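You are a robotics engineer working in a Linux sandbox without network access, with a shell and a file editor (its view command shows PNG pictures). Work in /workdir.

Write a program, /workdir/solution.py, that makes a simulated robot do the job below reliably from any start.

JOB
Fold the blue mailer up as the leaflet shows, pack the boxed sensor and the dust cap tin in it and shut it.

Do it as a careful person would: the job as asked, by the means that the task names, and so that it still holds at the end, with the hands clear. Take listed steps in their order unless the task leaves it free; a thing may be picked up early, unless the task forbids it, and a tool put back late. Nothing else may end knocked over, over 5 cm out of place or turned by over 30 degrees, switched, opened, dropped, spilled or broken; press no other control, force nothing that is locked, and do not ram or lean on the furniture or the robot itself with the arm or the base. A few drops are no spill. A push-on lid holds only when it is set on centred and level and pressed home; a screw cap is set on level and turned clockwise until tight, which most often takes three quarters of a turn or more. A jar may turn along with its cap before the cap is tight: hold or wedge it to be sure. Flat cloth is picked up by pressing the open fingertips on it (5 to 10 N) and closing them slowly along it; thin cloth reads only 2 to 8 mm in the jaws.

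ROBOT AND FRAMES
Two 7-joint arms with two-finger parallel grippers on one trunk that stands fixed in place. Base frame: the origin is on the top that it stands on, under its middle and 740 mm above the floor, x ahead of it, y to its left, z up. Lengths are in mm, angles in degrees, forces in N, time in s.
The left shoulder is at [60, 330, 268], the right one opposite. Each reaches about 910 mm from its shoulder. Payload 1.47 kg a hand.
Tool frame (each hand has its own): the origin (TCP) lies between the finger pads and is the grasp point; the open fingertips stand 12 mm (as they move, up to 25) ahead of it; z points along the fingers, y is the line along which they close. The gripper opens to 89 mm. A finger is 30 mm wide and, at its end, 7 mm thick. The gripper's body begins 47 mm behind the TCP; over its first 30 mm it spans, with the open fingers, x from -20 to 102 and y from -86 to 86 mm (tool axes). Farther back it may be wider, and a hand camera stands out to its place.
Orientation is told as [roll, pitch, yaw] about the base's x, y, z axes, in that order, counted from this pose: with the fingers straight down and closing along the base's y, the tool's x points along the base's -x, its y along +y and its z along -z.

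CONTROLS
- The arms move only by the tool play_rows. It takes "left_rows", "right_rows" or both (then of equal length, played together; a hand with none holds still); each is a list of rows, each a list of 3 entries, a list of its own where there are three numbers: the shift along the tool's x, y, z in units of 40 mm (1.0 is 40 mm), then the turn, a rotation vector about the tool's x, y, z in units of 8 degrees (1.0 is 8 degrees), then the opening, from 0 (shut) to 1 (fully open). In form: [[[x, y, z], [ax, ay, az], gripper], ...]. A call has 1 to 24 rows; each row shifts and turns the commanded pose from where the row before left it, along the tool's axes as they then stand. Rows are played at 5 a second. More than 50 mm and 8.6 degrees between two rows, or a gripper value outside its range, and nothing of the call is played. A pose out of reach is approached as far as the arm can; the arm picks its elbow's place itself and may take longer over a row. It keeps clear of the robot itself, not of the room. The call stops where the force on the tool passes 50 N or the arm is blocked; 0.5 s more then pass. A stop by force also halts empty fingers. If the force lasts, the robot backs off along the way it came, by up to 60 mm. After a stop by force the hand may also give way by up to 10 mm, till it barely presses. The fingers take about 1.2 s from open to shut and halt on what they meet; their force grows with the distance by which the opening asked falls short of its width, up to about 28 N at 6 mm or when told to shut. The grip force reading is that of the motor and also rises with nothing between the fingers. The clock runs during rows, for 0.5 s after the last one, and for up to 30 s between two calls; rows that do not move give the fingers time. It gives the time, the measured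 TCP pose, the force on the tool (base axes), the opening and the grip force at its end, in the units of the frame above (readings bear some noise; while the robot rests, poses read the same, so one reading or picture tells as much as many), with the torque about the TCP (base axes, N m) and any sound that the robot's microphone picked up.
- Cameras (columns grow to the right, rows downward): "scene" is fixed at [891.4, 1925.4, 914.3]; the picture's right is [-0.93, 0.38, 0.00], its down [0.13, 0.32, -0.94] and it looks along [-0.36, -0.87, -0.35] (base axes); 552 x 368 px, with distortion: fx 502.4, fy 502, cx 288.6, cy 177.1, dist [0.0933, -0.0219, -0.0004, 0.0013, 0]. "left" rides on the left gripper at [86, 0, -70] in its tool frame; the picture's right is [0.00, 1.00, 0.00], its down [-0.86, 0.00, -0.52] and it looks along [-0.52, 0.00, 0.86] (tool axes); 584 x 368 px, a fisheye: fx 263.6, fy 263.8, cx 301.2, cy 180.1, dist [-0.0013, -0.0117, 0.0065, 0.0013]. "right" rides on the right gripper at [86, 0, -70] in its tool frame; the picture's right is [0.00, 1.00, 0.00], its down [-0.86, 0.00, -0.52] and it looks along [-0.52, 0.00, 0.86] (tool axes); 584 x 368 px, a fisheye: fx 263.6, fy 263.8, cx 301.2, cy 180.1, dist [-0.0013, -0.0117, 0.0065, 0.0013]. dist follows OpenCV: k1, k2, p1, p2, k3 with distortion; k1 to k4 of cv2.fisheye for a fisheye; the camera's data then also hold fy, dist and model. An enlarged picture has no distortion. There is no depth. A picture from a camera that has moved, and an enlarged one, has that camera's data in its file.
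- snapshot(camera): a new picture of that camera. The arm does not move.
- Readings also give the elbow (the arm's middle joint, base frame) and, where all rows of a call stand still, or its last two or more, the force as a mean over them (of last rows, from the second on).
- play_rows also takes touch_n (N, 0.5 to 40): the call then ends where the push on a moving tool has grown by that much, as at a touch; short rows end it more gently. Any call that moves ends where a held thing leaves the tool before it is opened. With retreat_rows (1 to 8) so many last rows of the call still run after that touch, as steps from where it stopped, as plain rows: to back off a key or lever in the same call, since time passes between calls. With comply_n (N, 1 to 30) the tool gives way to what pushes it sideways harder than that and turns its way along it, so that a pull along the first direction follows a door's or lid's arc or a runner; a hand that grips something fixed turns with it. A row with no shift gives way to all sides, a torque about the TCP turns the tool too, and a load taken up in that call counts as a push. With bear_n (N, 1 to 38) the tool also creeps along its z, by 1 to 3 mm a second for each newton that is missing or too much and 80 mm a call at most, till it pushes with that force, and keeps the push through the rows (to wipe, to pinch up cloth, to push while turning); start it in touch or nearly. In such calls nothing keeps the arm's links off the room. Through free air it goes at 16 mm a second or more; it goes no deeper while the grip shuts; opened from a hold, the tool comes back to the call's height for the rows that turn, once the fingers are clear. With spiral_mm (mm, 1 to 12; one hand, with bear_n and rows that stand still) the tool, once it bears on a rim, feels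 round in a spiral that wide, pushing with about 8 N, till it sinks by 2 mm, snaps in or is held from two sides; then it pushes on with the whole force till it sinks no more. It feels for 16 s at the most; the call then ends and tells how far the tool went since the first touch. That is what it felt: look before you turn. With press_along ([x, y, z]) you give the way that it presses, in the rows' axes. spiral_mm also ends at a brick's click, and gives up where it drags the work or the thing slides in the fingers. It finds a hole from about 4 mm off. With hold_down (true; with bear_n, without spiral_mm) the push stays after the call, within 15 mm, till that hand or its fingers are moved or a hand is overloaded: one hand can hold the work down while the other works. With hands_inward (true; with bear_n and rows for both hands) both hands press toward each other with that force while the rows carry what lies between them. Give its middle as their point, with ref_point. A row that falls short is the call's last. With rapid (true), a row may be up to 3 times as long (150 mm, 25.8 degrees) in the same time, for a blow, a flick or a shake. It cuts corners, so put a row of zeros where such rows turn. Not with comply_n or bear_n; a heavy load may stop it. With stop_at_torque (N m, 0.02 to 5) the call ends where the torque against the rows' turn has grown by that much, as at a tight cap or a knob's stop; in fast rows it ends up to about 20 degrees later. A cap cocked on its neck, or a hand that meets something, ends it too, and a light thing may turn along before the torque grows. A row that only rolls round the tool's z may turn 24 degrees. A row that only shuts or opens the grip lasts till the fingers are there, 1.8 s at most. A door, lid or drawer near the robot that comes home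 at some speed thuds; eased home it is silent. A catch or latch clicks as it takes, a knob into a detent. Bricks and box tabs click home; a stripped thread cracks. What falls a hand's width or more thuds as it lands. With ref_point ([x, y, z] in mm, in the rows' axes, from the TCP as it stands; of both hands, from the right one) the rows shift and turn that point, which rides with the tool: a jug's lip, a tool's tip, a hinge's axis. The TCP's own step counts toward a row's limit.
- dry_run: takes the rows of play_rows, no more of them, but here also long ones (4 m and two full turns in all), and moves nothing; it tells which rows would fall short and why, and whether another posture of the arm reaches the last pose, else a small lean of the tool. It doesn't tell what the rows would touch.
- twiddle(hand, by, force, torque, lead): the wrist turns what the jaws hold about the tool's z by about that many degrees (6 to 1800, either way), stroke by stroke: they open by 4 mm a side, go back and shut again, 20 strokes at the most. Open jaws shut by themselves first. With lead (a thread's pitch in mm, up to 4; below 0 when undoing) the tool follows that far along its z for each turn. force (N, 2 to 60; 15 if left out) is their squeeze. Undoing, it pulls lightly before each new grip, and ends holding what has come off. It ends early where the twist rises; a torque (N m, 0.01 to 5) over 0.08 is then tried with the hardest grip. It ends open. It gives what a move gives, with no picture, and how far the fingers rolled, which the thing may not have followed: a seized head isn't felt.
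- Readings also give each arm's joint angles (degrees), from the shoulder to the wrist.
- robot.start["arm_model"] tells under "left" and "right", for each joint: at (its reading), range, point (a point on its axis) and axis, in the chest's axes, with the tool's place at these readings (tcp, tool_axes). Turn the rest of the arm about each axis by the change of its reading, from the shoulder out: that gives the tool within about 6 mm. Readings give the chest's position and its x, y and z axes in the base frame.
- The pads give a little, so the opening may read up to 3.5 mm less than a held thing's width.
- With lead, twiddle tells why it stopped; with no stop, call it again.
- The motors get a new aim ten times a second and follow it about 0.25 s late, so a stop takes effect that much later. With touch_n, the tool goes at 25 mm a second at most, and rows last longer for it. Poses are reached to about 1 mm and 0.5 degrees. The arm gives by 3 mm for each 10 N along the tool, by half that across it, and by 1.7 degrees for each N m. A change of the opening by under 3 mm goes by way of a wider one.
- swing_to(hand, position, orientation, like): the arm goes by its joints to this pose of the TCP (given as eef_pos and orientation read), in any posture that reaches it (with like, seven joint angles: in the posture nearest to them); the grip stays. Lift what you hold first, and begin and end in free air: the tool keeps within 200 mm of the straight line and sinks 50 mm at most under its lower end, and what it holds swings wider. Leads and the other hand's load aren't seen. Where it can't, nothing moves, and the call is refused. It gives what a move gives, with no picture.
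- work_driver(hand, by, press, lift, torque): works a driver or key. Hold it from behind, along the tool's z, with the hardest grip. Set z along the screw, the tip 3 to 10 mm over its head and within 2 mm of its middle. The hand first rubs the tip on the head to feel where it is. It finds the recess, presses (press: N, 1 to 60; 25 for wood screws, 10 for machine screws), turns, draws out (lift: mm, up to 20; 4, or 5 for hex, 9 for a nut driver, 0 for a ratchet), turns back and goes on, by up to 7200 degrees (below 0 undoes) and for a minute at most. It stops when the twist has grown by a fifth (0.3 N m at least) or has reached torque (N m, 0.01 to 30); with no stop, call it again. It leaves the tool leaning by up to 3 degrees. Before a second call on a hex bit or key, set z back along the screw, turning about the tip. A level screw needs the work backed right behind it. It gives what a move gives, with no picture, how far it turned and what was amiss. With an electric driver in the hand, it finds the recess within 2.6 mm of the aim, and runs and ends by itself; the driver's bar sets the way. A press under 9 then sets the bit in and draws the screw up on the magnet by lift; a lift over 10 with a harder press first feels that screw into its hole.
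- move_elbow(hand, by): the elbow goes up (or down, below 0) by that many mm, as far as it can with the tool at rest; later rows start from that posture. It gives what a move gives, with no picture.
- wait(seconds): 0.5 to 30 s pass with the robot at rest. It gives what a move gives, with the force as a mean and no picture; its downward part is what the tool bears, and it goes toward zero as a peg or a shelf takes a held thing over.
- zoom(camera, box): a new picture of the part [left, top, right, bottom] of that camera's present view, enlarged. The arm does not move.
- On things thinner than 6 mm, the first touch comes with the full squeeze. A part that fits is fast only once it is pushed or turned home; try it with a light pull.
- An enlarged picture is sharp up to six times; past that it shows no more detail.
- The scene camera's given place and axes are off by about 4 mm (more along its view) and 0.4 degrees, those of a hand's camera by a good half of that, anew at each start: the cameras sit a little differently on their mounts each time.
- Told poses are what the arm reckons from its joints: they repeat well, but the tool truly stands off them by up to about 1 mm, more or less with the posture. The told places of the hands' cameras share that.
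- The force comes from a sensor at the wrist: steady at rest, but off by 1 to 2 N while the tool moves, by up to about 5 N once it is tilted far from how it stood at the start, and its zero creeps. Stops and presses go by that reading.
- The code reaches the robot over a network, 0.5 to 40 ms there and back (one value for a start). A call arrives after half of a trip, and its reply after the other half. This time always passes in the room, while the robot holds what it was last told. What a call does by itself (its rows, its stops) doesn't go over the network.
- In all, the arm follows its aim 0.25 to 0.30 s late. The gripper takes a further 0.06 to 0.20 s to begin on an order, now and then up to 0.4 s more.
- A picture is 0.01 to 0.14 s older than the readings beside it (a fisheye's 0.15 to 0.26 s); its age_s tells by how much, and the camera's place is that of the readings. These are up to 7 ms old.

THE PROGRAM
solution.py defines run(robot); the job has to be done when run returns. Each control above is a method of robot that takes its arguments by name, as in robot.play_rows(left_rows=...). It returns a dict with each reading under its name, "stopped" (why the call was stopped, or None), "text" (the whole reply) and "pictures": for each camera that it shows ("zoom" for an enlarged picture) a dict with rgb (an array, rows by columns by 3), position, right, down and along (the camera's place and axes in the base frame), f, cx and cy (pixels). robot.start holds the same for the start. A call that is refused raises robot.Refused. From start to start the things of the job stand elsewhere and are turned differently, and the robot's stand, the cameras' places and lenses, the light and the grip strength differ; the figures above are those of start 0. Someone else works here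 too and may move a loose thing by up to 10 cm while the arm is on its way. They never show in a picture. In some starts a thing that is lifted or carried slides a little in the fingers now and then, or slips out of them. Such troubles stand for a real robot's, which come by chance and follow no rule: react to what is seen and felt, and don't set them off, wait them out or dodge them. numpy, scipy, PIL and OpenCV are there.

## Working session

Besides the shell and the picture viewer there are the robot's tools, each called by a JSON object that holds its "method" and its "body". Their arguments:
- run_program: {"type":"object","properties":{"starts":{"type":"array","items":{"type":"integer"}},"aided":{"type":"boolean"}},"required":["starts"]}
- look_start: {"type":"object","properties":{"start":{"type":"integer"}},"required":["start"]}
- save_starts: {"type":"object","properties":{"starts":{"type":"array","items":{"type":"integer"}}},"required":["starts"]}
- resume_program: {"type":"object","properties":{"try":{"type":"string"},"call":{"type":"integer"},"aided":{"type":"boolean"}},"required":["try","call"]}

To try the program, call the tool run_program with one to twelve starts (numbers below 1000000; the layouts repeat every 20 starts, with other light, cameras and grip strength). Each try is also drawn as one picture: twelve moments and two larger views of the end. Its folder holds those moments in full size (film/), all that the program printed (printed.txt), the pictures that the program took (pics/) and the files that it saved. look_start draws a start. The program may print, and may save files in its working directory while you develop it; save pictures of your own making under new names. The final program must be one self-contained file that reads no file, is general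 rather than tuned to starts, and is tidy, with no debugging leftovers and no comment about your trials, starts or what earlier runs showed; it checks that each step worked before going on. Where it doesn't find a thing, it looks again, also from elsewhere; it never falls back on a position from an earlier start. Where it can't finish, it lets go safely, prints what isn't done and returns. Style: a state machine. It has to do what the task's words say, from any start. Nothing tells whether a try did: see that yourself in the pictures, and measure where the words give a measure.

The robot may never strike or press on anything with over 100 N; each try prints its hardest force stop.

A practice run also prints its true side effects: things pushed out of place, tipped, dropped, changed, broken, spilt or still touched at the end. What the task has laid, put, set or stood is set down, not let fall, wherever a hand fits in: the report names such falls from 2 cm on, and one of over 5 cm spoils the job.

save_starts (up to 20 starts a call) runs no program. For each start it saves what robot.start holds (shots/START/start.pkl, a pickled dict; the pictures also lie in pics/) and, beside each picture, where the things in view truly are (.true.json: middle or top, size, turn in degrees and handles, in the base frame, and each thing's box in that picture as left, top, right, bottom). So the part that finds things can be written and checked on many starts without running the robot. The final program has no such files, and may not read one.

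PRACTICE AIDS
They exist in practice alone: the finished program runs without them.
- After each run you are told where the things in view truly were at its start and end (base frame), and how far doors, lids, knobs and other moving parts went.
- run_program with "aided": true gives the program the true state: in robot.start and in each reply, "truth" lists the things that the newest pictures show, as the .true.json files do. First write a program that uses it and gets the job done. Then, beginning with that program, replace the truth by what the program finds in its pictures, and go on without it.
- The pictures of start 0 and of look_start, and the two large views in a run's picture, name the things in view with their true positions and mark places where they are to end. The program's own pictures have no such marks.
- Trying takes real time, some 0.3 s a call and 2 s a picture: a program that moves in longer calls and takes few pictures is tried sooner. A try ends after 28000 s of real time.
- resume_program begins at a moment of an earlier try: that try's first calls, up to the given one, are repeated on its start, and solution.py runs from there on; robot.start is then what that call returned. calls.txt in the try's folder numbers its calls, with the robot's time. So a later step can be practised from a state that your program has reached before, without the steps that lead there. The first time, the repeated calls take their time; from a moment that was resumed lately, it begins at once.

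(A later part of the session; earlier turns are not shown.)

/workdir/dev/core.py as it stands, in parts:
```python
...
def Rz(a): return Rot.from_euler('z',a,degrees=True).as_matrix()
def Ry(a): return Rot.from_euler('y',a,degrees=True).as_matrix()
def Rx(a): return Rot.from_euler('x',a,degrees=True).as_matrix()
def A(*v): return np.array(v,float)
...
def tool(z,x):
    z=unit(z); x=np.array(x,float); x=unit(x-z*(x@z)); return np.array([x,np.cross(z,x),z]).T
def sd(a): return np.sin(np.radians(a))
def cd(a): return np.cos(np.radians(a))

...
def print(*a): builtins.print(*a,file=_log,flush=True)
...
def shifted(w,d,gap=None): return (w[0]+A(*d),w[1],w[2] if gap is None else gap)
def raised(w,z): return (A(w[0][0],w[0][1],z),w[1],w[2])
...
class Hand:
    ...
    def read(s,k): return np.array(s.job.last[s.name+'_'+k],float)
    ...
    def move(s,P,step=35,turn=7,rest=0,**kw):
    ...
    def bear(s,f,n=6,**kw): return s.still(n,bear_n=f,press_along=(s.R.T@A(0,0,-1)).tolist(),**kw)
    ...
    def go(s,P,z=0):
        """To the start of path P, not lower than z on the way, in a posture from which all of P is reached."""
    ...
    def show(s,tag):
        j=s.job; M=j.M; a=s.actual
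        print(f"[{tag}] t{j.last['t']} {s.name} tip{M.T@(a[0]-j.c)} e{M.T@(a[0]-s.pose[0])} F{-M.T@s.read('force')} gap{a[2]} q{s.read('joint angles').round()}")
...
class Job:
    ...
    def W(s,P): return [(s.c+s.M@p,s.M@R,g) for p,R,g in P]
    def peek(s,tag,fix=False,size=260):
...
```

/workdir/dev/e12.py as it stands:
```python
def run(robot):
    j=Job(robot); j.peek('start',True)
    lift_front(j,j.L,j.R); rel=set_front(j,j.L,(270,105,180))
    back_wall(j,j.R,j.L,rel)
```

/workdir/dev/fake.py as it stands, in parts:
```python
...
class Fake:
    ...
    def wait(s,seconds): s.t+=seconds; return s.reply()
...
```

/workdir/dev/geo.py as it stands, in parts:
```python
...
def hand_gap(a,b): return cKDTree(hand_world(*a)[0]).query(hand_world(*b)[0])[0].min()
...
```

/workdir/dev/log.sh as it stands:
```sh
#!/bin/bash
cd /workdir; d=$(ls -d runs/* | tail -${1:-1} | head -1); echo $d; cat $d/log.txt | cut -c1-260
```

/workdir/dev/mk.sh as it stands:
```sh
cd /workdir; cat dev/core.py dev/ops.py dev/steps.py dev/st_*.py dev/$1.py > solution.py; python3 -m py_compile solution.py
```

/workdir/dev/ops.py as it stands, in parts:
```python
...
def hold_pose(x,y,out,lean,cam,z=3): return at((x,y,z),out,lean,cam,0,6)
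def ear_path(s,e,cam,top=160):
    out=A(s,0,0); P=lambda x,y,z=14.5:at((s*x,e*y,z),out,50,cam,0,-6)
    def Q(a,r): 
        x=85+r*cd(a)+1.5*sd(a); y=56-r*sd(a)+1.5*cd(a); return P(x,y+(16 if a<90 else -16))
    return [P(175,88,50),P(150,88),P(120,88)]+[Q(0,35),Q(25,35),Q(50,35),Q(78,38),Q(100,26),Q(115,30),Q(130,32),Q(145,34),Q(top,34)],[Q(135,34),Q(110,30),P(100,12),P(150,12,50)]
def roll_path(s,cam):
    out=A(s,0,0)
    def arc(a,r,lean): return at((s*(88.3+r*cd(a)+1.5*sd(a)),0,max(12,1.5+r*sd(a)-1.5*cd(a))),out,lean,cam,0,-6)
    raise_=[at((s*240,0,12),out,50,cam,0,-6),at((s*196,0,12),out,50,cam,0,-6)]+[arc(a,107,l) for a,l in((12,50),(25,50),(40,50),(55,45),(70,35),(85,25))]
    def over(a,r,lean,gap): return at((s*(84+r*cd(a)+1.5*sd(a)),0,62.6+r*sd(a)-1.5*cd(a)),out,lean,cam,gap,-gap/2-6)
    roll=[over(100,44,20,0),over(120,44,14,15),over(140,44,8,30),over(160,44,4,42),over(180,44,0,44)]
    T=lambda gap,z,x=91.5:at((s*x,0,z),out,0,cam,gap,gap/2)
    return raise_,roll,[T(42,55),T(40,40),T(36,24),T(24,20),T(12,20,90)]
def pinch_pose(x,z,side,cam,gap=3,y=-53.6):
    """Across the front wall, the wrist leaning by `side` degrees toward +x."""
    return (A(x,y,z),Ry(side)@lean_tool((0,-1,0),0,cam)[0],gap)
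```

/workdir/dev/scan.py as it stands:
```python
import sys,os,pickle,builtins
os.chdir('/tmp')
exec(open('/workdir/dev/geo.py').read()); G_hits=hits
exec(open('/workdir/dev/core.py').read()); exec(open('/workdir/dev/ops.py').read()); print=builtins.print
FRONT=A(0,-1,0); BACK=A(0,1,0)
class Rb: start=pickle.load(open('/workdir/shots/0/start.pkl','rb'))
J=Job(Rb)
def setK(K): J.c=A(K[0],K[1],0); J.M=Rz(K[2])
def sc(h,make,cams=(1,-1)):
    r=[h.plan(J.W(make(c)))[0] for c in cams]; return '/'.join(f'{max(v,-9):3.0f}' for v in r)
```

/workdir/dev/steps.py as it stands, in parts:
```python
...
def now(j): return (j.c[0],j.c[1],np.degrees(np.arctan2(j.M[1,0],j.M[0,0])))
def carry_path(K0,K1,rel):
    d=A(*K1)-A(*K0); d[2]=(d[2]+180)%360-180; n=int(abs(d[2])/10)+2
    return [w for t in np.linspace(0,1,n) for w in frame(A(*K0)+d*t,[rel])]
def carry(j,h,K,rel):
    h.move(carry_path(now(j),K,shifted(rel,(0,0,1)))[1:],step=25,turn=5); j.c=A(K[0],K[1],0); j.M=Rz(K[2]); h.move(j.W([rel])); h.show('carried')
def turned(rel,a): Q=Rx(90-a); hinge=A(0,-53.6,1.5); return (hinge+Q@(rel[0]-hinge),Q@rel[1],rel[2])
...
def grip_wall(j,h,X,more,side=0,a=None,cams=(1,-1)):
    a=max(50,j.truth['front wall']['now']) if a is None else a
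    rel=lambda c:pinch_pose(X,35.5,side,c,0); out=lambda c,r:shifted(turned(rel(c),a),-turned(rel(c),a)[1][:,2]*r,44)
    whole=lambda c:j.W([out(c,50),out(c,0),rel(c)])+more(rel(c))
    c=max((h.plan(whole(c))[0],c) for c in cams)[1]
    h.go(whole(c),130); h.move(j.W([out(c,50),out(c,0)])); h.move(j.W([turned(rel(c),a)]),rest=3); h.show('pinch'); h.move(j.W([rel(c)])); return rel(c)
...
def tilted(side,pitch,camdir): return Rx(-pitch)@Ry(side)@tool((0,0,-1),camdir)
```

```bash
cd /workdir; cat > dev/st_back.py <<'E'
def rod(a,x=-50,r=185,z=8):
    side=np.interp(a,[40,90,125],[-50,-35,-10]); pitch=np.interp(a,[40,90,140],[0,15,20])
    return (A(x,53.6+r*cd(a),max(z,1.5+r*sd(a))),tilted(side,pitch,(0,1,0)),0)
def heeled(rel,roll,pitch,about):
    return (about+Ry(roll)@Rx(-pitch)@(A(rel[0][0],-53.6,1.5)-about)+Ry(roll)@(rel[0]-A(rel[0][0],-53.6,1.5)),Ry(roll)@rel[1],0)
def back_wall(j,h,g,rel):
    path=[rod(0,-150),rod(0),rod(45),rod(90),rod(150,0,125)]; h.go(j.W(path),100); h.move(j.W(path[:1])); C=A(60,271,0)
    g.move(j.W([turned(rel,80)]+[heeled(turned(rel,80),17*t,11*t,C) for t in(.3,.6,1)]))
    h.move(j.W(path[1:2]),rest=2); h.show('under')
    g.move(j.W([heeled(turned(rel,80),17*t,11*t,C) for t in(.6,.3,0)]))
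    P=lambda x,y,z,lean,gap=0:(A(x,y,z),tilted(lean,0,(-1,0,0)),gap)
    g.move([shifted(g.pose,(0,0,0),24)]); g.move(j.W([P(-40,-66,72,0,24),P(-10,-15,72,0),P(0,0,8,0)])); g.bear(33,6,hold_down=True); g.show('hold'); j.peek('held',True)
    h.move(j.W([rod(a) for a in range(10,71,10)]),step=25,rest=2); h.show('70'); j.peek('back 70')
    h.move(j.W([rod(a) for a in (55,40,28)]),step=35)
    w=hold_pose(185,-5,(1,0,0),12,1); g.move(j.W([P(0,0,25,0),(A(90,-5,25),tilted(8,0,(-0.5,1,0)),0),shifted(w,(0,0,15)),shifted(w,(0,0,5))])); g.bear(33,7,hold_down=True); g.show('hold'); j.peek('held 2',True)
    up=[rod(a) for a in range(40,91,10)]+[rod(100,-40,175),rod(110,-25,155),rod(120,-10,135),rod(130,0,125),rod(140,0,125),rod(149,0,125)]
    h.move(j.W(up),step=30,rest=2); h.show('149'); j.peek('back 149')
    down=[rod(a,0,125) for a in (135,120,105,90)]+[(A(0,53.6+125*cd(a),125*sd(a)),tilted(-10,p,(0,1,0)),0) for a,p in((78,22),(60,35))]
    for t in (0,10,30):
        if t: h.move(j.W(down[::-1]+up[-1:])); j.robot.wait(seconds=t)
        h.move(j.W(down),step=40,rest=3); j.peek(f'free {t}',True)
    g.move([shifted(g.pose,(0,0,15)),shifted(g.pose,-g.R[:,2]*60+A(0,0,60))])
E
cat > dev/e10.py <<'E'
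def run(robot):
    j=Job(robot); j.peek('start',True); j.L.gap=0; j.c=A(270,105,0); j.M=Rz(180); rel=pinch_pose(-40,35.5,0,-1,0)
    carry(j,j.L,(275,110,185),turned(rel,83))
    j.L.move(j.W([turned(rel,a) for a in range(90,147,7)])); robot.wait(seconds=30); j.L.move(j.W([turned(rel,a) for a in range(139,80,-7)]))
    back_wall(j,j.R,j.L,rel)
E
sed -i 's/(270,105,180)/(275,110,185)/' dev/e12.py; sh dev/mk.sh e12;  python3 dev/fake.py 0 | tail -n +3; sh dev/mk.sh e10
```

```text
WARN call 28 t 52 left {'lim': -1} ['back_wall', 'move', 'play']
t 133.60000000000002 calls 54
```

{"method": "resume_program", "body": {"try": "020_start0", "call": 50, "aided": true}}

```text
start 0: the program ran to its end; ended at 231 s after 35 calls; force stops 0; side effects: none; picture: runs/023_start0/film.png
truly, at the start (base frame, mm): blue mailer middle [199.0, 81.0, 2.0], turned 126.0 degrees; boxed sensor middle [225.0, -218.0, 10.0], turned -41.0 degrees; blue mailer inside top [196.0, 79.0, 3.0], turned 126.0 degrees; dust cap tin middle [240.0, -320.0, 9.0], turned -59.0 degrees; blue mailer left front ear middle [330.0, 42.0, 2.0], turned to -0.0 degrees (shut 90.0, open 0.0); blue mailer left wall top middle [289.0, -42.0, 2.0], turned to 0.0 degrees (shut 90.0, open 0.0); blue mailer left outer wall middle [269.0, -15.0, 2.0], turned to -0.0 degrees (shut 90.0, open 0.0); blue mailer left inner wall middle [309.0, -69.0, 2.0], turned to 0.0 degrees (shut 90.0, open 0.0); blue mailer front wall middle [267.0, 131.0, 2.0], turned to 0.0 degrees (shut 90.0, open 0.0); blue mailer left back ear middle [196.0, -55.0, 2.0], turned to 0.0 degrees (shut 90.0, open 0.0); blue mailer back wall middle [131.0, 32.0, 2.0], turned to -0.0 degrees (shut 90.0, open 0.0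); blue mailer right front ear middle [202.0, 218.0, 2.0], turned to -0.0 degrees (shut 90.0, open 0.0); blue mailer right outer wall middle [129.0, 178.0, 2.0], turned to -0.0 degrees (shut 90.0, open 0.0); blue mailer left lid wing middle [123.0, -97.0, 2.0], turned to 0.0 degrees (shut 90.0, open 0.0); blue mailer right wall top middle [110.0, 205.0, 2.0], turned to 0.0 degrees (shut 90.0, open 0.0); blue mailer lid middle [65.0, -16.0, 2.0], turned to -0.0 degrees (shut 90.0, open 0.0)
truly, at the end (base frame, mm): blue mailer middle [265.0, 94.0, 2.0], turned 180.0 degrees; boxed sensor middle [250.0, -320.0, 10.0], turned 1.0 degrees; dust cap tin middle [239.0, -400.0, 9.0], turned -149.0 degrees; blue mailer lid middle [265.0, 35.0, 113.0], turned to 14.4 degrees (shut 90.0, open 0.0); blue mailer tuck flap middle [265.0, 41.0, 192.0], turned to -0.6 degrees (shut 90.0, open 0.0); blue mailer right lid wing middle [166.0, 35.0, 114.0], turned to -0.7 degrees (shut 90.0, open 0.0); blue mailer left lid wing middle [364.0, 34.0, 114.0], turned to 0.0 degrees (shut 90.0, open 0.0); blue mailer back wall middle [265.0, 36.0, 32.0], turned to 80.3 degrees (shut 90.0, open 0.0); blue mailer right inner wall middle [79.0, 96.0, 2.0], turned to 0.9 degrees (shut 90.0, open 0.0); blue mailer right wall top middle [112.0, 95.0, 2.0], turned to -0.9 degrees (shut 90.0, open 0.0); blue mailer right front ear middle [158.0, 154.0, 30.0], turned to -8.5 degrees (shut 90.0, open 0.0); blue mailer right back ear middle [156.0, 36.0, 30.0], turned to -1.2 degrees (shut 90.0, open 0.0); blue mailer right outer wall middle [146.0, 95.0, 2.0], turned to 0.1 degrees (shut 90.0, open 0.0); blue mailer left back ear middle [373.0, 35.0, 30.0], turned to -1.2 degrees (shut 90.0, open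 0.0); blue mailer front wall middle [266.0, 150.0, 32.0], turned to 85.2 degrees (shut 90.0, open 0.0); blue mailer left outer wall middle [384.0, 93.0, 2.0], turned to -0.0 degrees (shut 90.0, open 0.0)
truly, parts that move: blue mailer left front ear turns from 90 (shut) to 0 (open) degrees: -0 at the start, -20.2 to -0 on the way, -8.6 at the end; blue mailer left wall top turns from 90 (shut) to 0 (open) degrees: 0 at the start, 0 to 0 on the way, -0 at the end; blue mailer left outer wall turns from 90 (shut) to 0 (open) degrees: -0 at the start, -0.1 to 1.2 on the way, -0 at the end; blue mailer left inner wall turns from 90 (shut) to 0 (open) degrees: 0 at the start, 0 to 0 on the way, -0 at the end; blue mailer front wall turns from 90 (shut) to 0 (open) degrees: 0 at the start, 0 to 145.2 on the way, 85.2 at the end; blue mailer left back ear turns from 90 (shut) to 0 (open) degrees: 0 at the start, -3.1 to 0.6 on the way, -1.2 at the end; blue mailer back wall turns from 90 (shut) to 0 (open) degrees: -0 at the start, -0 to 137.7 on the way, 80.3 at the end; blue mailer right front ear turns from 90 (shut) to 0 (open) degrees: -0 at the start, -20.2 to -0 on the way, -8.5 at the end
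```

```bash
cd /workdir; sh dev/log.sh; cp $(ls -d runs/* | tail -1)/sheet.png pics/last.png
```

```text
runs/023_start0
keys True []
<start> t102.1 box [269.0, 106.0, 2.0] 180.0 tilt0 fw=83 lfe=-2 rfe=-2
[carried] t103.9 left tip[-39.5 -56.6  36.4] e[0.5 1.1 1.2] F[-2.   0.4 -6.4] gap2.9 q[  6. -18.  28. 166.  31.  28.  11.]
  go right plan 24 direct 48 [ 26.   47.   -7.7  72.4  16.7 110.  101.8]
[under] t146.9 right tip[-50.6 239.5   8.3] e[-0.6  0.9  0.3] F[0. 0. 0.] gap0.0 q[ 14.  39.  12. 105.   9.  84. 107.]
[hold] t153.9 left tip[0.3 1.6 2.2] e[0. 0. 0.] F[ -6.4   9.9 -29.6] gap0.0 q[ -2.  -5.  50. 161.  10.  23.  44.]
<held> t153.9 box [272.0, 109.0, 2.0] -176.0 tilt0 bw=8 fw=86 lfe=-9 l=6 rfe=-9
[70] t157.7 right tip[-51.3 117.5 175.5] e[-1.3  0.6  0.2] F[ 0.  -0.8  0.2] gap0.0 q[ 18.  20.  18. 101.  21.  92. 115.]
<back 70> t157.7 box [272.0, 107.0, 2.0] -177.0 tilt0 bw=70 fw=86 lfe=-9 l=9 rfe=-9 tf=2
[hold] t165.8 left tip[180.1  -6.6   2.5] e[0. 0. 0.] F[  6.9  12.8 -35.6] gap0.0 q[ 63. -21.  34. 177.  -1.  23.  10.]
<held 2> t165.8 box [272.0, 108.0, 2.0] -177.0 tilt0 bw=36 fw=86 l=2 rfe=-9 tf=2
[149] t171.1 right tip[ -2.1 -52.9  68.7] e[-2.1  0.7  2.9] F[-1.2 -6.1 -6.7] gap0.0 q[ 37.  18.  25. 124.  24.  30. 126.]
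<back 149> t171.1 box [265.0, 95.0, 2.0] 180.0 tilt0 bw=138 fw=85 lbe=-3 lfe=-9 l=24 rbe=-3 rfe=-9
<free 0> t174.8 box [265.0, 95.0, 2.0] 180.0 tilt0 bw=68 fw=85 l=14 rfe=-9
<free 10> t192.1 box [265.0, 94.0, 2.0] 180.0 tilt0 bw=80 fw=85 l=14 rfe=-9
<free 30> t229.5 box [265.0, 94.0, 2.0] 180.0 tilt0 bw=80 fw=85 l=14 rfe=-8
```

```bash
cd /workdir; cat > dev/s1.py <<'E'
exec(open('/workdir/dev/scan.py').read()); exec(open('/workdir/dev/steps.py').read())
for cam in(1,-1):
  print('cam',cam,ear_path(-1,1,cam)[0][0][1][:,0])
  for e,n in((1,'be-'),(-1,'fe-')):
    a,b=ear_path(-1,e,cam)
    for w,ang in zip(a+b,(0,0,0,0,25,50,78,100,115,130,145,160,135,110,88,88)):
        H=G_hits(w,{'front':90,'back':80,'lid':5,'be-':88,n:ang},lim=4,skip=[('pad',n[:2]),('pad','out'),('pad','floor')])
        if H: print('  ',n,ang,H)
  r,ro,t=roll_path(-1,cam)
  for w,(o,t1,t2) in zip(r+ro+t,[(8,0,0),(8,0,0),(12,0,0),(25,0,0),(40,0,0),(55,0,0),(70,0,0),(85,0,0),(90,10,0),(90,30,0),(90,50,0),(90,70,0),(90,90,0),(90,90,20),(90,90,40),(90,90,55),(90,90,70),(90,90,90)]):
        H=G_hits(w,{'front':90,'back':80,'lid':5,'be-':88,'fe-':88,'out-':o,'top-':t1,'in-':t2},lim=4); print('   roll',o,t1,t2,H, round(hand_gap(w,pinch_pose(25,35.5,0,1))))
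for K in [(x,y,a) for x in(225,250) for y in(40,80) for a in(110,130,150,170,185)]:
    setK(K); o=['pinch '+sc(J.L,lambda c:[pinch_pose(25,35.5,0,c)]),'pinch30 '+sc(J.L,lambda c:[pinch_pose(40,35.5,30,c)])]
    o.append('ears '+sc(J.R,lambda c:sum(ear_path(-1,1,c),[])+sum(ear_path(-1,-1,c),[])))
    o.append('roll '+sc(J.R,lambda c:sum(roll_path(-1,c),[])))
    print(K,' '.join(o))
E
python3 dev/s1.py
```

```text
keys True ['scene', 'right', 'left']
cam 1 [ 0. -1.  0.]
   be- 0 {('fin-', 'be-'): 1.0}
   be- 25 {('fin+', 'out-'): 2.3}
   be- 50 {('fin+', 'out-'): 2.3}
   be- 78 {('fin-', 'be-'): 1.4, ('fin+', 'out-'): 2.3}
   be- 100 {('fin+', 'floor'): 2.5, ('fin-', 'be-'): 0.9, ('fin+', 'out-'): 2.3}
   be- 115 {('fin+', 'floor'): 2.3, ('fin-', 'be-'): 2.3, ('fin+', 'out-'): 2.6}
   be- 130 {('fin+', 'floor'): 2.3, ('fin-', 'be-'): 3.5, ('fin+', 'out-'): 4.0}
   be- 145 {('fin+', 'floor'): 2.3}
   be- 160 {('fin+', 'floor'): 2.3}
   be- 135 {('fin+', 'floor'): 2.3, ('fin-', 'be-'): 3.8}
   be- 110 {('fin+', 'floor'): 2.3, ('fin-', 'be-'): 1.8, ('fin+', 'out-'): 2.5}
   be- 88 {('fin+', 'out-'): 2.3}
   fe- 25 {('fin+', 'out-'): 2.3}
   fe- 50 {('fin+', 'out-'): 2.3}
   fe- 78 {('fin-', 'fe-'): 1.7, ('fin+', 'out-'): 2.3}
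   fe- 100 {('fin+', 'floor'): 2.5, ('fin-', 'fe-'): 0.6, ('pad-', 'be-'): 3.8, ('fin+', 'out-'): 2.3}
   fe- 115 {('fin+', 'floor'): 2.3, ('fin-', 'fe-'): 1.5, ('pad+', 'be-'): 1.7, ('pad-', 'be-'): 2.2, ('fin+', 'out-'): 2.6}
   fe- 130 {('fin+', 'floor'): 2.3, ('fin-', 'fe-'): 2.3, ('fin+', 'out-'): 4.0}
   fe- 145 {('fin+', 'floor'): 2.3, ('fin-', 'fe-'): 2.9}
   fe- 160 {('fin+', 'floor'): 2.3, ('fin-', 'fe-'): 3.4}
   fe- 135 {('fin+', 'floor'): 2.3, ('fin-', 'fe-'): 2.5}
   fe- 110 {('fin+', 'floor'): 2.3, ('fin-', 'fe-'): 1.2, ('pad+', 'be-'): 0.8, ('pad-', 'be-'): 0.8, ('fin+', 'out-'): 2.5}
   fe- 88 {('fin+', 'out-'): 2.3}
   roll 8 0 0 {('fin+', 'table'): 2.8, ('pad+', 'table'): 2.8} 231
   roll 8 0 0 {('fin-', 'in-'): -1.4, ('pad+', 'in-'): 0.0, ('pad-', 'in-'): -1.4, ('fin+', 'table'): 2.8, ('pad+', 'table'): 2.8} 189
   roll 12 0 0 {('fin+', 'in-'): 2.2, ('fin-', 'in-'): -1.5, ('pad+', 'in-'): -1.1, ('pad-', 'in-'): -1.5} 184
   roll 25 0 0 {('fin-', 'in-'): -1.5, ('pad+', 'in-'): 1.2, ('pad-', 'in-'): -1.4} 172
   roll 40 0 0 {('fin-', 'in-'): -1.5, ('pad-', 'in-'): 0.0} 155
   roll 55 0 0 {('fin-', 'in-'): -1.3, ('pad-', 'in-'): 0.0} 128
   roll 70 0 0 {('fin-', 'in-'): -1.2, ('pad-', 'in-'): -0.0} 93
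   roll 85 0 0 {('fin-', 'in-'): -1.5, ('pad-', 'in-'): 0.0} 56
   roll 90 10 0 {('fin-', 'in-'): -1.3, ('pad+', 'in-'): 1.0, ('pad-', 'in-'): -1.2} 28
   roll 90 30 0 {('fin-', 'in-'): -1.1, ('pad-', 'in-'): -1.4} 11
   roll 90 50 0 {('fin-', 'in-'): -1.1, ('pad-', 'in-'): -1.4} 3
   roll 90 70 0 {('fin-', 'in-'): -1.5, ('pad-', 'in-'): -1.5} 2
   roll 90 90 0 {('pad+', 'out-'): 0.8, ('pad+', 'top-'): 0.8, ('fin-', 'in-'): -0.0, ('pad-', 'in-'): -0.0} 0
   roll 90 90 20 {('pad+', 'be-'): 3.6, ('pad+', 'out-'): 1.7, ('pad+', 'top-'): 2.0, ('pad-', 'in-'): 2.3} 1
   roll 90 90 40 {('pad+', 'fe-'): 3.3, ('pad+', 'be-'): 3.3, ('pad+', 'out-'): 1.7, ('pad+', 'top-'): 1.9, ('pad-', 'in-'): 0.5} 1
   roll 90 90 55 {('pad+', 'fe-'): 3.3, ('pad+', 'be-'): 3.3, ('pad+', 'out-'): 1.7, ('pad+', 'top-'): 2.0, ('fin-', 'in-'): 2.6, ('pad-', 'in-'): -1.4} 0
   roll 90 90 70 {('pad+', 'fe-'): 3.3, ('pad+', 'be-'): 3.3, ('pad+', 'out-'): 1.7, ('pad+', 'top-'): 2.6, ('fin-', 'in-'): 2.7, ('pad-', 'in-'): -1.3} 2
   roll 90 90 90 {('pad+', 'fe-'): 1.8, ('pad+', 'be-'): 1.8, ('fin+', 'out-'): 3.4, ('pad+', 'out-'): 0.2, ('fin+', 'top-'): 3.4, ('pad+', 'top-'): 1.6, ('pad-', 'top-'): 2.9, ('pad-', 'in-'): 2.0} 3
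cam -1 [-0.  1.  0.]
   be- 0 {('fin+', 'be-'): 1.0}
   be- 25 {('fin-', 'out-'): 2.3}
   be- 50 {('fin-', 'out-'): 2.3}
   be- 78 {('fin+', 'be-'): 1.4, ('fin-', 'out-'): 2.3, ('body', 'wing-'): 0.6}
   be- 100 {('fin-', 'floor'): 2.5, ('fin+', 'be-'): 0.9, ('fin-', 'out-'): 2.3}
   be- 115 {('fin-', 'floor'): 2.3, ('fin+', 'be-'): 2.3, ('fin-', 'out-'): 2.6}
   be- 130 {('fin-', 'floor'): 2.3, ('fin+', 'be-'): 3.5, ('fin-', 'out-'): 4.0}
   be- 145 {('fin-', 'floor'): 2.3}
   be- 160 {('fin-', 'floor'): 2.3}
   be- 135 {('fin-', 'floor'): 2.3, ('fin+', 'be-'): 3.8}
   be- 110 {('fin-', 'floor'): 2.3, ('fin+', 'be-'): 1.8, ('fin-', 'out-'): 2.5}
   be- 88 {('fin-', 'out-'): 2.3}
   fe- 25 {('fin-', 'out-'): 2.3}
   fe- 50 {('fin-', 'out-'): 2.3}
   fe- 78 {('fin+', 'fe-'): 1.7, ('fin-', 'out-'): 2.3}
   fe- 100 {('fin-', 'floor'): 2.5, ('fin+', 'fe-'): 0.6, ('pad+', 'be-'): 3.8, ('fin-', 'out-'): 2.3}
   fe- 115 {('fin-', 'floor'): 2.3, ('fin+', 'fe-'): 1.5, ('pad+', 'be-'): 1.9, ('pad-', 'be-'): 1.7, ('fin-', 'out-'): 2.6}
   fe- 130 {('fin-', 'floor'): 2.3, ('fin+', 'fe-'): 2.3, ('fin-', 'out-'): 4.0}
   fe- 145 {('fin-', 'floor'): 2.3, ('fin+', 'fe-'): 2.9}
   fe- 160 {('fin-', 'floor'): 2.3, ('fin+', 'fe-'): 3.4}
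   fe- 135 {('fin-', 'floor'): 2.3, ('fin+', 'fe-'): 2.5}
   fe- 110 {('fin-', 'floor'): 2.3, ('fin+', 'fe-'): 1.2, ('pad+', 'be-'): 0.8, ('pad-', 'be-'): 0.8, ('fin-', 'out-'): 2.5}
   fe- 88 {('fin-', 'out-'): 2.3}
   roll 8 0 0 {('fin-', 'table'): 2.8, ('pad-', 'table'): 2.8} 231
   roll 8 0 0 {('fin+', 'in-'): -1.4, ('pad+', 'in-'): -1.3, ('pad-', 'in-'): 0.0, ('fin-', 'table'): 2.8, ('pad-', 'table'): 2.8} 189
   roll 12 0 0 {('fin+', 'in-'): -1.5, ('fin-', 'in-'): 2.2, ('pad+', 'in-'): -1.4, ('pad-', 'in-'): -1.5} 184
   roll 25 0 0 {('fin+', 'in-'): -1.5, ('pad+', 'in-'): -1.4, ('pad-', 'in-'): 1.2} 172
   roll 40 0 0 {('fin+', 'in-'): -1.5, ('pad+', 'in-'): 0.0} 155
   roll 55 0 0 {('fin+', 'in-'): -1.3, ('pad+', 'in-'): 0.0} 128
   roll 70 0 0 {('fin+', 'in-'): -1.5, ('pad+', 'in-'): -0.0} 93
   roll 85 0 0 {('fin+', 'in-'): -1.5, ('pad+', 'in-'): 0.0} 56
   roll 90 10 0 {('fin+', 'in-'): -1.5, ('pad+', 'in-'): -1.2, ('pad-', 'in-'): 1.0} 29
   roll 90 30 0 {('fin+', 'in-'): -1.3, ('pad+', 'in-'): -1.4} 14
   roll 90 50 0 {('cam', 'tuck'): -0.6, ('fin+', 'in-'): -1.5, ('pad+', 'in-'): -1.4} 7
   roll 90 70 0 {('brk', 'tuck'): 1.1, ('cam', 'tuck'): -0.9, ('fin+', 'in-'): -1.5, ('pad+', 'in-'): -1.5} 3
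   roll 90 90 0 {('cam', 'lid'): 0.4, ('brk', 'tuck'): -0.6, ('cam', 'tuck'): 0.5, ('pad-', 'out-'): 0.8, ('pad-', 'top-'): 0.8, ('fin+', 'in-'): -0.0, ('pad+', 'in-'): -0.0} 2
   roll 90 90 20 {('brk', 'lid'): 2.6, ('cam', 'lid'): 1.2, ('brk', 'tuck'): -1.4, ('pad-', 'be-'): 3.6, ('pad-', 'out-'): 1.7, ('pad-', 'top-'): 1.7, ('pad+', 'in-'): 2.3, ('cam', 'wing-'): 1.5} 1
   roll 90 90 40 {('brk', 'lid'): -0.5, ('cam', 'lid'): 2.4, ('brk', 'tuck'): -0.3, ('pad-', 'fe-'): 3.3, ('pad-', 'be-'): 3.3, ('pad-', 'out-'): 1.7, ('pad-', 'top-'): 1.8, ('pad+', 'in-'): 0.5, ('brk', 'wing-'): -1.4, ('cam', 'wing-'): 2.4} 1
   roll 90 90 55 {('brk', 'lid'): -1.5, ('cam', 'lid'): 3.8, ('pad-', 'fe-'): 3.3, ('pad-', 'be-'): 3.3, ('pad-', 'out-'): 1.7, ('pad-', 'top-'): 2.0, ('fin+', 'in-'): 2.6, ('pad+', 'in-'): -1.4, ('brk', 'wing-'): -1.0, ('cam', 'wing-'): 3.8} 2
   roll 90 90 70 {('brk', 'lid'): -1.2, ('pad-', 'fe-'): 3.3, ('pad-', 'be-'): 3.3, ('pad-', 'out-'): 1.7, ('pad-', 'top-'): 2.6, ('fin+', 'in-'): 2.7, ('pad+', 'in-'): -1.1, ('brk', 'wing-'): -1.2} 1
   roll 90 90 90 {('brk', 'lid'): 1.8, ('pad-', 'fe-'): 1.8, ('pad-', 'be-'): 1.8, ('fin-', 'out-'): 3.4, ('pad-', 'out-'): 0.2, ('fin-', 'top-'): 3.4, ('pad+', 'top-'): 2.9, ('pad-', 'top-'): 1.6, ('pad+', 'in-'): 2.0, ('brk', 'wing-'): -1.2} 3
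(225, 40, 110) pinch  20/ 24 pinch30  19/ 18 ears  12/ 14 roll  23/  3
(225, 40, 130) pinch  14/ 24 pinch30  -9/  9 ears  22/ 24 roll  22/  7
(225, 40, 150) pinch  23/ 23 pinch30   4/ -1 ears  23/ 24 roll  23/ 12
(225, 40, 170) pinch  24/ 23 pinch30  10/  8 ears  23/ 24 roll  23/ 20
(225, 40, 185) pinch  24/ 23 pinch30  23/ 21 ears  -9/ -9 roll  -9/ -9
(225, 80, 110) pinch  21/ 24 pinch30   6/  9 ears  13/ 14 roll  23/ -3
(225, 80, 130) pinch  18/ 24 pinch30  -9/ -9 ears  22/ 24 roll  23/ -3
(225, 80, 150) pinch  21/ 21 pinch30  -9/ -9 ears  23/ 24 roll  23/ 15
(225, 80, 170) pinch  19/ 20 pinch30  -9/ -9 ears  22/ 24 roll  23/ 19
(225, 80, 185) pinch  17/ 14 pinch30  10/  7 ears  -9/ -9 roll  -9/ -9
(250, 40, 110) pinch  20/ 24 pinch30  21/ 22 ears  22/ 23 roll  23/  6
(250, 40, 130) pinch  10/ 24 pinch30  16/ 17 ears  22/ 24 roll  22/ -2
(250, 40, 150) pinch  23/ 23 pinch30  15/  7 ears  23/ 24 roll  23/ 17
(250, 40, 170) pinch  24/ 23 pinch30  12/ 20 ears  23/ 24 roll  23/ 23
(250, 40, 185) pinch  24/ 23 pinch30  24/ 21 ears  -9/ -9 roll  -9/ -9
(250, 80, 110) pinch  21/ 24 pinch30  15/ 16 ears  22/ 24 roll  23/ -2
(250, 80, 130) pinch  19/ 24 pinch30   4/  4 ears  23/ 24 roll  23/ -9
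(250, 80, 150) pinch  22/ 23 pinch30  -4/ -9 ears  23/ 24 roll  23/ 17
(250, 80, 170) pinch  22/ 21 pinch30  -9/ -8 ears  -9/ -9 roll  -9/ -9
(250, 80, 185) pinch  21/ 19 pinch30  10/  8 ears  -9/ -9 roll  -9/ -9
```

```bash
cd /workdir; cat > dev/st_side.py <<'E'
def ears(j,h,s,wait=4):
    cam=-s
    for e in(1,-1):
        a,b=ear_path(s,e,cam); P=j.W(a)
        if e==1: h.go(P+j.W(b+sum(ear_path(s,-1,cam),[])+sum(roll_path(s,cam),[])),120)
        h.move(P[:2]); h.move(P[2:8],step=15,rest=2); h.show('ear 100'); j.peek(f'ear {e} 100')
        h.move(P[8:],step=12,rest=2); h.show('ear 160'); j.peek(f'ear {e} 160'); j.robot.wait(seconds=wait)
        h.move(j.W(b),step=25); j.peek(f'ear {e} free')
def side_wall(j,h,g,rel,s):
    cam=-s; up,roll,press=roll_path(s,cam); C=A(-s*216,0,0)
    h.move(j.W([shifted(up[0],(0,0,40)),up[0]]))
    g.move(j.W([heeled(rel,-s*7,0,C)])); h.move(j.W(up[1:2]),rest=2); h.show('under'); j.peek('under')
    g.move(j.W([rel])); h.move(j.W(up[2:5]),step=20,rest=2); h.show('40'); j.peek('side 40')
    h.move(j.W(up[5:]),step=20,rest=2); h.show('85'); j.peek('side 85')
    for k,w in enumerate(roll+press):
        h.move(j.W([w]),step=10,rest=2); h.show(f'roll {k}'); print('   sound',[l for l in j.last['text'].split('\n') if 'sound' in l or 'click' in l])
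        if k in(1,3,4,6,7,8,9): j.peek(f'roll {k}')
    h.move([shifted(h.pose,(0,0,0),0)],rest=3); h.show('squeeze'); print(j.last['text']); j.peek('squeezed')
    h.move([shifted(h.pose,(0,0,0),36)],rest=1); h.move([shifted(h.pose,(0,0,70))]); j.peek('side free',True)
E
cat > dev/e10.py <<'E'
def run(robot):
    j=Job(robot); j.peek('start',True); j.L.gap=0; j.R.gap=0
    j.R.move([shifted(j.R.pose,j.M@A(0,60,0)),shifted(j.R.pose,j.M@A(-120,120,60))]); j.R.go([(A(400,-250,200),tool((0,0,-1),(1,0,0)),0)],160)
    j.L.move([raised(j.L.pose,130)]); j.L.move([shifted(j.L.pose,j.M@A(-80,-110,0))])
    K=(250,60,110); rel=grip_wall(j,j.L,55,lambda r:carry_path(now(j),K,r),cams=(1,)); carry(j,j.L,K,rel); j.peek('carried')
    ears(j,j.R,-1); side_wall(j,j.R,j.L,rel,-1)
E
sh dev/mk.sh e10; tail -2 runs/023_start0/calls.txt
```

```text
84 229.6 s zoom
85 231.0 s play_rows
```

{"method": "resume_program", "body": {"try": "023_start0", "call": 85, "aided": true}}

```text
start 0: the program ran to its end; ended at 310 s after 61 calls; force stops 0; side effects: mailer front is still touched; picture: runs/024_start0/film.png
truly, at the start (base frame, mm): blue mailer middle [199.0, 81.0, 2.0], turned 126.0 degrees; boxed sensor middle [225.0, -218.0, 10.0], turned -41.0 degrees; blue mailer inside top [196.0, 79.0, 3.0], turned 126.0 degrees; dust cap tin middle [240.0, -320.0, 9.0], turned -59.0 degrees; blue mailer left front ear middle [330.0, 42.0, 2.0], turned to -0.0 degrees (shut 90.0, open 0.0); blue mailer left wall top middle [289.0, -42.0, 2.0], turned to 0.0 degrees (shut 90.0, open 0.0); blue mailer left outer wall middle [269.0, -15.0, 2.0], turned to -0.0 degrees (shut 90.0, open 0.0); blue mailer left inner wall middle [309.0, -69.0, 2.0], turned to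 0.0 degrees (shut 90.0, open 0.0); blue mailer front wall middle [267.0, 131.0, 2.0], turned to 0.0 degrees (shut 90.0, open 0.0); blue mailer left back ear middle [196.0, -55.0, 2.0], turned to 0.0 degrees (shut 90.0, open 0.0); blue mailer back wall middle [131.0, 32.0, 2.0], turned to -0.0 degrees (shut 90.0, open 0.0); blue mailer right front ear middle [202.0, 218.0, 2.0], turned to -0.0 degrees (shut 90.0, open 0.0); blue mailer right outer wall middle [129.0, 178.0, 2.0], turned to -0.0 degrees (shut 90.0, open 0.0); blue mailer left lid wing middle [123.0, -97.0, 2.0], turned to 0.0 degrees (shut 90.0, open 0.0); blue mailer right wall top middle [110.0, 205.0, 2.0], turned to 0.0 degrees (shut 90.0, open 0.0); blue mailer lid middle [65.0, -16.0, 2.0], turned to -0.0 degrees (shut 90.0, open 0.0)
truly, at the end (base frame, mm): blue mailer middle [251.0, 59.0, 2.0], turned 110.0 degrees; boxed sensor middle [250.0, -320.0, 10.0], turned 1.0 degrees; blue mailer inside top [247.0, 57.0, 3.0], turned 110.0 degrees; dust cap tin middle [239.0, -400.0, 9.0], turned -149.0 degrees; blue mailer left inner wall middle [285.0, -35.0, 70.0], turned to 65.8 degrees (shut 90.0, open 0.0); blue mailer right front ear middle [267.0, 180.0, 31.0], turned to -8.5 degrees (shut 90.0, open 0.0); blue mailer front wall middle [301.0, 77.0, 32.0], turned to 90.1 degrees (shut 90.0, open 0.0); blue mailer left lid wing middle [216.0, -60.0, 112.0], turned to 0.0 degrees (shut 90.0, open 0.0); blue mailer left wall top middle [294.0, -60.0, 53.0], turned to 34.5 degrees (shut 90.0, open 0.0); blue mailer left back ear middle [244.0, -36.0, 36.0], turned to 86.5 degrees (shut 90.0, open 0.0); blue mailer left front ear middle [307.0, -10.0, 31.0], turned to 92.5 degrees (shut 90.0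, open 0.0); blue mailer left outer wall middle [287.0, -42.0, 26.0], turned to 51.7 degrees (shut 90.0, open 0.0); blue mailer right outer wall middle [210.0, 170.0, 2.0], turned to 0.7 degrees (shut 90.0, open 0.0); blue mailer lid middle [182.0, 33.0, 112.0], turned to 13.3 degrees (shut 90.0, open 0.0); blue mailer right wall top middle [198.0, 202.0, 3.0], turned to 1.2 degrees (shut 90.0, open 0.0); blue mailer right back ear middle [155.0, 139.0, 30.0], turned to -1.1 degrees (shut 90.0, open 0.0)
truly, parts that move: blue mailer left front ear turns from 90 (shut) to 0 (open) degrees: -0 at the start, -20.2 to 161.8 on the way, 92.5 at the end; blue mailer left wall top turns from 90 (shut) to 0 (open) degrees: 0 at the start, -0.2 to 67.2 on the way, 34.5 at the end; blue mailer left outer wall turns from 90 (shut) to 0 (open) degrees: -0 at the start, -0.1 to 90.5 on the way, 51.7 at the end; blue mailer left inner wall turns from 90 (shut) to 0 (open) degrees: 0 at the start, -0.1 to 115.4 on the way, 65.8 at the end; blue mailer front wall turns from 90 (shut) to 0 (open) degrees: 0 at the start, 0 to 145.2 on the way, 90.1 at the end; blue mailer left back ear turns from 90 (shut) to 0 (open) degrees: 0 at the start, -1.2 to 155.7 on the way, 86.5 at the end; blue mailer back wall turns from 90 (shut) to 0 (open) degrees: -0 at the start, -0 to 137.7 on the way, 73.9 at the end; blue mailer right front ear turns from 90 (shut) to 0 (open) degrees: -0 at the start, -20.2 to -0 on the way, -8.5 at the end
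```

```bash
cd /workdir; sh dev/log.sh; cp $(ls -d runs/* | tail -1)/sheet.png pics/last.png
```

```text
runs/024_start0
keys True []
<start> t231.0 box [265.0, 94.0, 2.0] 180.0 tilt0 bw=80 fw=85 l=14 rfe=-8
  go right plan 24 direct 82 [ 10.1 -23.2   2.8 140.2   1.2  63.   12.1]
  go left plan 11 direct 0 [ 92.9 -70.4 -45.7 167.4 -42.8  74.6 -96.4]
     arrived [ 91. -68. -44. 167. -40.  73. -98.] [13.1]
[pinch] t246.6 left tip[ 55.5 -56.1  36.2] e[0.5 0.4 0.8] F[ 0.  -0.2 -0.1] gap2.9 q[ 92. -51. -63. 174. -58.  49. -95.]
[carried] t251.9 left tip[ 54.7 -53.8  36.1] e[-0.3 -0.2  0.6] F[ 0.   0.  -2.8] gap2.9 q[ 114.  -52.  -80.  157.  -64.   59. -162.]
<carried> t251.9 box [251.0, 58.0, 2.0] 110.0 tilt0 bw=78 fw=90 lfe=-8 l=14 rfe=-8
  go right plan 22 direct 19 [-24.6 -33.4  28.4 168.1  60.6  81.7 -55.5]
[ear 100] t258.8 right tip[-86.   13.6   9.2] e[-0.2 -0.6 -0.7] F[ 1.4  0.1 -0.5] gap0.0 q[ 57.  12. -26. 153.  89.  54. -69.]
<ear 1 100> t258.8 box [250.0, 59.0, 2.0] 110.0 tilt0 bw=80 fw=90 lbe=99 lfe=-8 rfe=-8
[ear 160] t260.7 right tip[-57.7  26.6   9.8] e[-0.3 -0.4 -0.1] F[ 0.5  0.9 -0.3] gap0.0 q[ 60.  11. -22. 154.  95.  51. -69.]
<ear 1 160> t260.7 box [250.0, 59.0, 2.0] 110.0 tilt0 bw=74 fw=90 lbe=156 lfe=-8 l=14 rfe=-8
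<ear 1 free> t267.0 box [251.0, 59.0, 2.0] 110.0 tilt0 bw=73 fw=90 lbe=90 lfe=-8 rfe=-8
[ear 100] t271.9 right tip[-86.  -14.9   9.8] e[-0.2 -0.8 -0.1] F[ 2.4  0.5 -0.3] gap0.0 q[ 56.  16. -26. 148.  88.  56. -67.]
<ear -1 100> t271.9 box [250.0, 59.0, 2.0] 110.0 tilt0 bw=73 fw=90 lbe=90 lfe=100 rfe=-8
[ear 160] t273.8 right tip[-56.7 -27.2   9.7] e[ 0.7 -0.2 -0.2] F[ 0.4 -0.8  0.4] gap0.0 q[ 58.  18. -24. 145.  91.  54. -65.]
<ear -1 160> t273.8 box [251.0, 59.0, 2.0] 110.0 tilt0 bw=73 fw=90 lbe=90 lfe=161 rfe=-8
<ear -1 free> t280.1 box [251.0, 59.0, 2.0] 110.0 tilt0 bw=73 fw=90 lbe=90 lfe=94 rfe=-8
[under] t284.0 right tip[-199.3    0.1    7.1] e[ 0.6  0.1 -0.3] F[0.8 0.  0.1] gap0.0 q[ 46.  17. -37. 149.  72.  64. -73.]
<under> t284.0 box [250.0, 60.0, 22.0] 110.0 tilt9 bw=72 fw=84 lbe=90 lfe=94 rfe=-8 row=2 rwt=2
[40] t286.9 right tip[-175.2   -0.    64.2] e[-0.1 -0.  -0.3] F[1.3 0.3 0.5] gap0.0 q[ 49.   0. -38. 154.  63.  58. -59.]
<side 40> t286.9 box [250.0, 58.0, 2.0] 110.0 tilt0 bw=72 fw=90 lbe=90 lfe=94 liw=6 low=38 lwt=7 rfe=-8
[85] t289.2 right tip[-104.3   -0.2  105.3] e[ 0.3 -0.2 -0.1] F[1.3 0.3 0.1] gap0.0 q[ 53. -16. -12. 156.  36.  36.  -7.]
<side 85> t289.2 box [250.0, 59.0, 2.0] 110.0 tilt0 bw=72 fw=90 lbe=90 lfe=94 liw=5 low=83 lwt=6 l=13 rfe=-8
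[roll 0] t290.9 right tip[-82.8   0.2 103.8] e[ 0.7  0.2 -0.3] F[1.5 0.3 0.5] gap0.0 q[ 53. -14.  -6. 153.  30.  35.   4.]
   sound []
[roll 1] t292.3 right tip[-76.8  -0.3  98.4] e[-0.4 -0.3  0.2] F[ 2.6 -0.8 -0.8] gap14.8 q[ 52. -12.  -1. 151.  20.  35.  14.]
   sound []
<roll 1> t292.3 box [250.0, 59.0, 2.0] 110.0 tilt0 bw=72 fw=90 lbe=92 lfe=94 liw=13 low=90 lwt=21 l=13 rfe=-8
[roll 2] t293.8 right tip[-72.3  -0.4  89.7] e[-0.2 -0.4  0.6] F[ 1.4 -0.3 -2. ] gap29.6 q[ 51.  -8.   3. 148.  12.  36.  24.]
   sound []
[roll 3] t295.2 right tip[-70.   -0.3  77.6] e[ 0.1 -0.3  0.4] F[ 0.6  0.1 -2.4] gap42.0 q[ 50.  -5.   5. 147.   6.  36.  30.]
   sound []
<roll 3> t295.2 box [250.0, 59.0, 2.0] 110.0 tilt0 bw=72 fw=90 lbe=97 lfe=94 liw=14 low=90 lwt=59 l=13 rfe=-8
[roll 4] t297.3 right tip[-67.5  -0.3  64.3] e[ 0.5 -0.3  0.2] F[ 1.3  0.6 -2.1] gap43.6 q[ 50.  -1.   6. 144.   0.  37.  37.]
   sound []
<roll 4> t297.3 box [250.0, 59.0, 2.0] 110.0 tilt0 bw=73 fw=90 lbe=101 lfe=94 liw=26 low=90 lwt=67 l=13 rfe=-8
[roll 5] t299.2 right tip[-70.1  -0.3  55.8] e[ 0.4 -0.3  0.8] F[-0.1  1.7 -2.5] gap42.8 q[ 50.  -0.   6. 145.   0.  35.  36.]
   sound []
[roll 6] t300.6 right tip[-71.1  -0.2  40.4] e[ 0.4 -0.2  0.4] F[ 0.1 -0.  -3. ] gap39.6 q[ 50.   2.   6. 146.  -0.  32.  37.]
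   sound []
<roll 6> t300.6 box [250.0, 59.0, 2.0] 110.0 tilt0 bw=73 fw=90 lbe=96 lfe=94 liw=73 low=90 lwt=56 l=13 rfe=-8
[roll 7] t302.1 right tip[-72.8  -1.   26.3] e[ 0.7 -1.   2.3] F[ 0.   0.4 -5.2] gap36.8 q[ 50.   4.   6. 146.  -0.  29.  36.]
   sound []
<roll 7> t302.1 box [250.0, 59.0, 2.0] 110.0 tilt0 bw=73 fw=90 lbe=94 lfe=94 liw=95 low=90 lwt=49 l=13 rfe=-8
[roll 8] t304.1 right tip[-78.2  -1.   23.3] e[ 1.3 -1.   3.3] F[-0.7  0.4 -6.7] gap27.9 q[ 50.   4.   6. 147.  -1.  28.  36.]
   sound []
<roll 8> t304.1 box [250.0, 58.0, 2.0] 110.0 tilt0 bw=73 fw=90 lbe=89 lfe=94 liw=110 low=89 lwt=44 l=13 rfe=-8
[roll 9] t305.4 right tip[-80.6  -1.3  23.1] e[ 3.4 -1.3  3.1] F[-3.9 -0.3 -6.6] gap23.7 q[ 49.   4.   6. 148.  -1.  28.  36.]
   sound []
<roll 9> t305.4 box [251.0, 58.0, 2.0] 110.0 tilt0 bw=73 fw=90 lbe=89 lfe=93 liw=115 low=90 lwt=44 l=13 rfe=-8
[squeeze] t306.9 right tip[-80.8  -1.3  23.1] e[ 3.2 -1.3  3.1] F[-3.5  0.1 -8. ] gap23.1 q[ 49.   4.   6. 148.  -1.  28.  36.]
t: 306.9
left_eef_pos: [281.9, 129.0, 61.2]
left_orientation: [0.1, 0.4, -69.8]
left_force: [0.2, -3.8, -0.1]
left_mean force: [0.12, -3.75, -0.07]
left_torque: [0.0, 0.08, 0.04]
left_finger_gap: 2.9
left_grasp_force: 25.1
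left_joint angles: [114.5, -50.4, -79.4, 157.2, -63.5, 58.2, -162.0]
left_elbow: [198.1, 508.1, 462.0]
right_eef_pos: [278.7, -15.7, 48.3]
right_orientation: [-0.4, 0.6, -159.8]
right_force: [-1.1, 3.3, 8.0]
right_mean force: [-1.13, 3.32, 8.15]
right_torque: [-0.03, 0.06, -0.07]
right_finger_gap: 23.1
right_grasp_force: 23.6
right_joint angles: [49.3, 3.7, 5.8, 147.6, -0.9, 28.1, 35.7]
right_elbow: [101.9, -272.8, 557.0]
right joints allow a turn about the tool's z of: [140.0, -210.0]
chest position: [-0.0, 0.2, 268.0]
chest axes: [[1.0, 0.0, 0.0001], [0.0, 1.0, 0.0], [-0.0001, 0.0, 1.0]]
<squeezed> t306.9 box [251.0, 58.0, 2.0] 110.0 tilt0 bw=73 fw=90 lbe=89 lfe=93 liw=115 low=90 lwt=44 l=13 rfe=-8
<side free> t310.5 box [251.0, 59.0, 2.0] 110.0 tilt0 bw=74 fw=90 lbe=86 lfe=92 liw=66 low=52 lwt=34 l=13 rfe=-8
```

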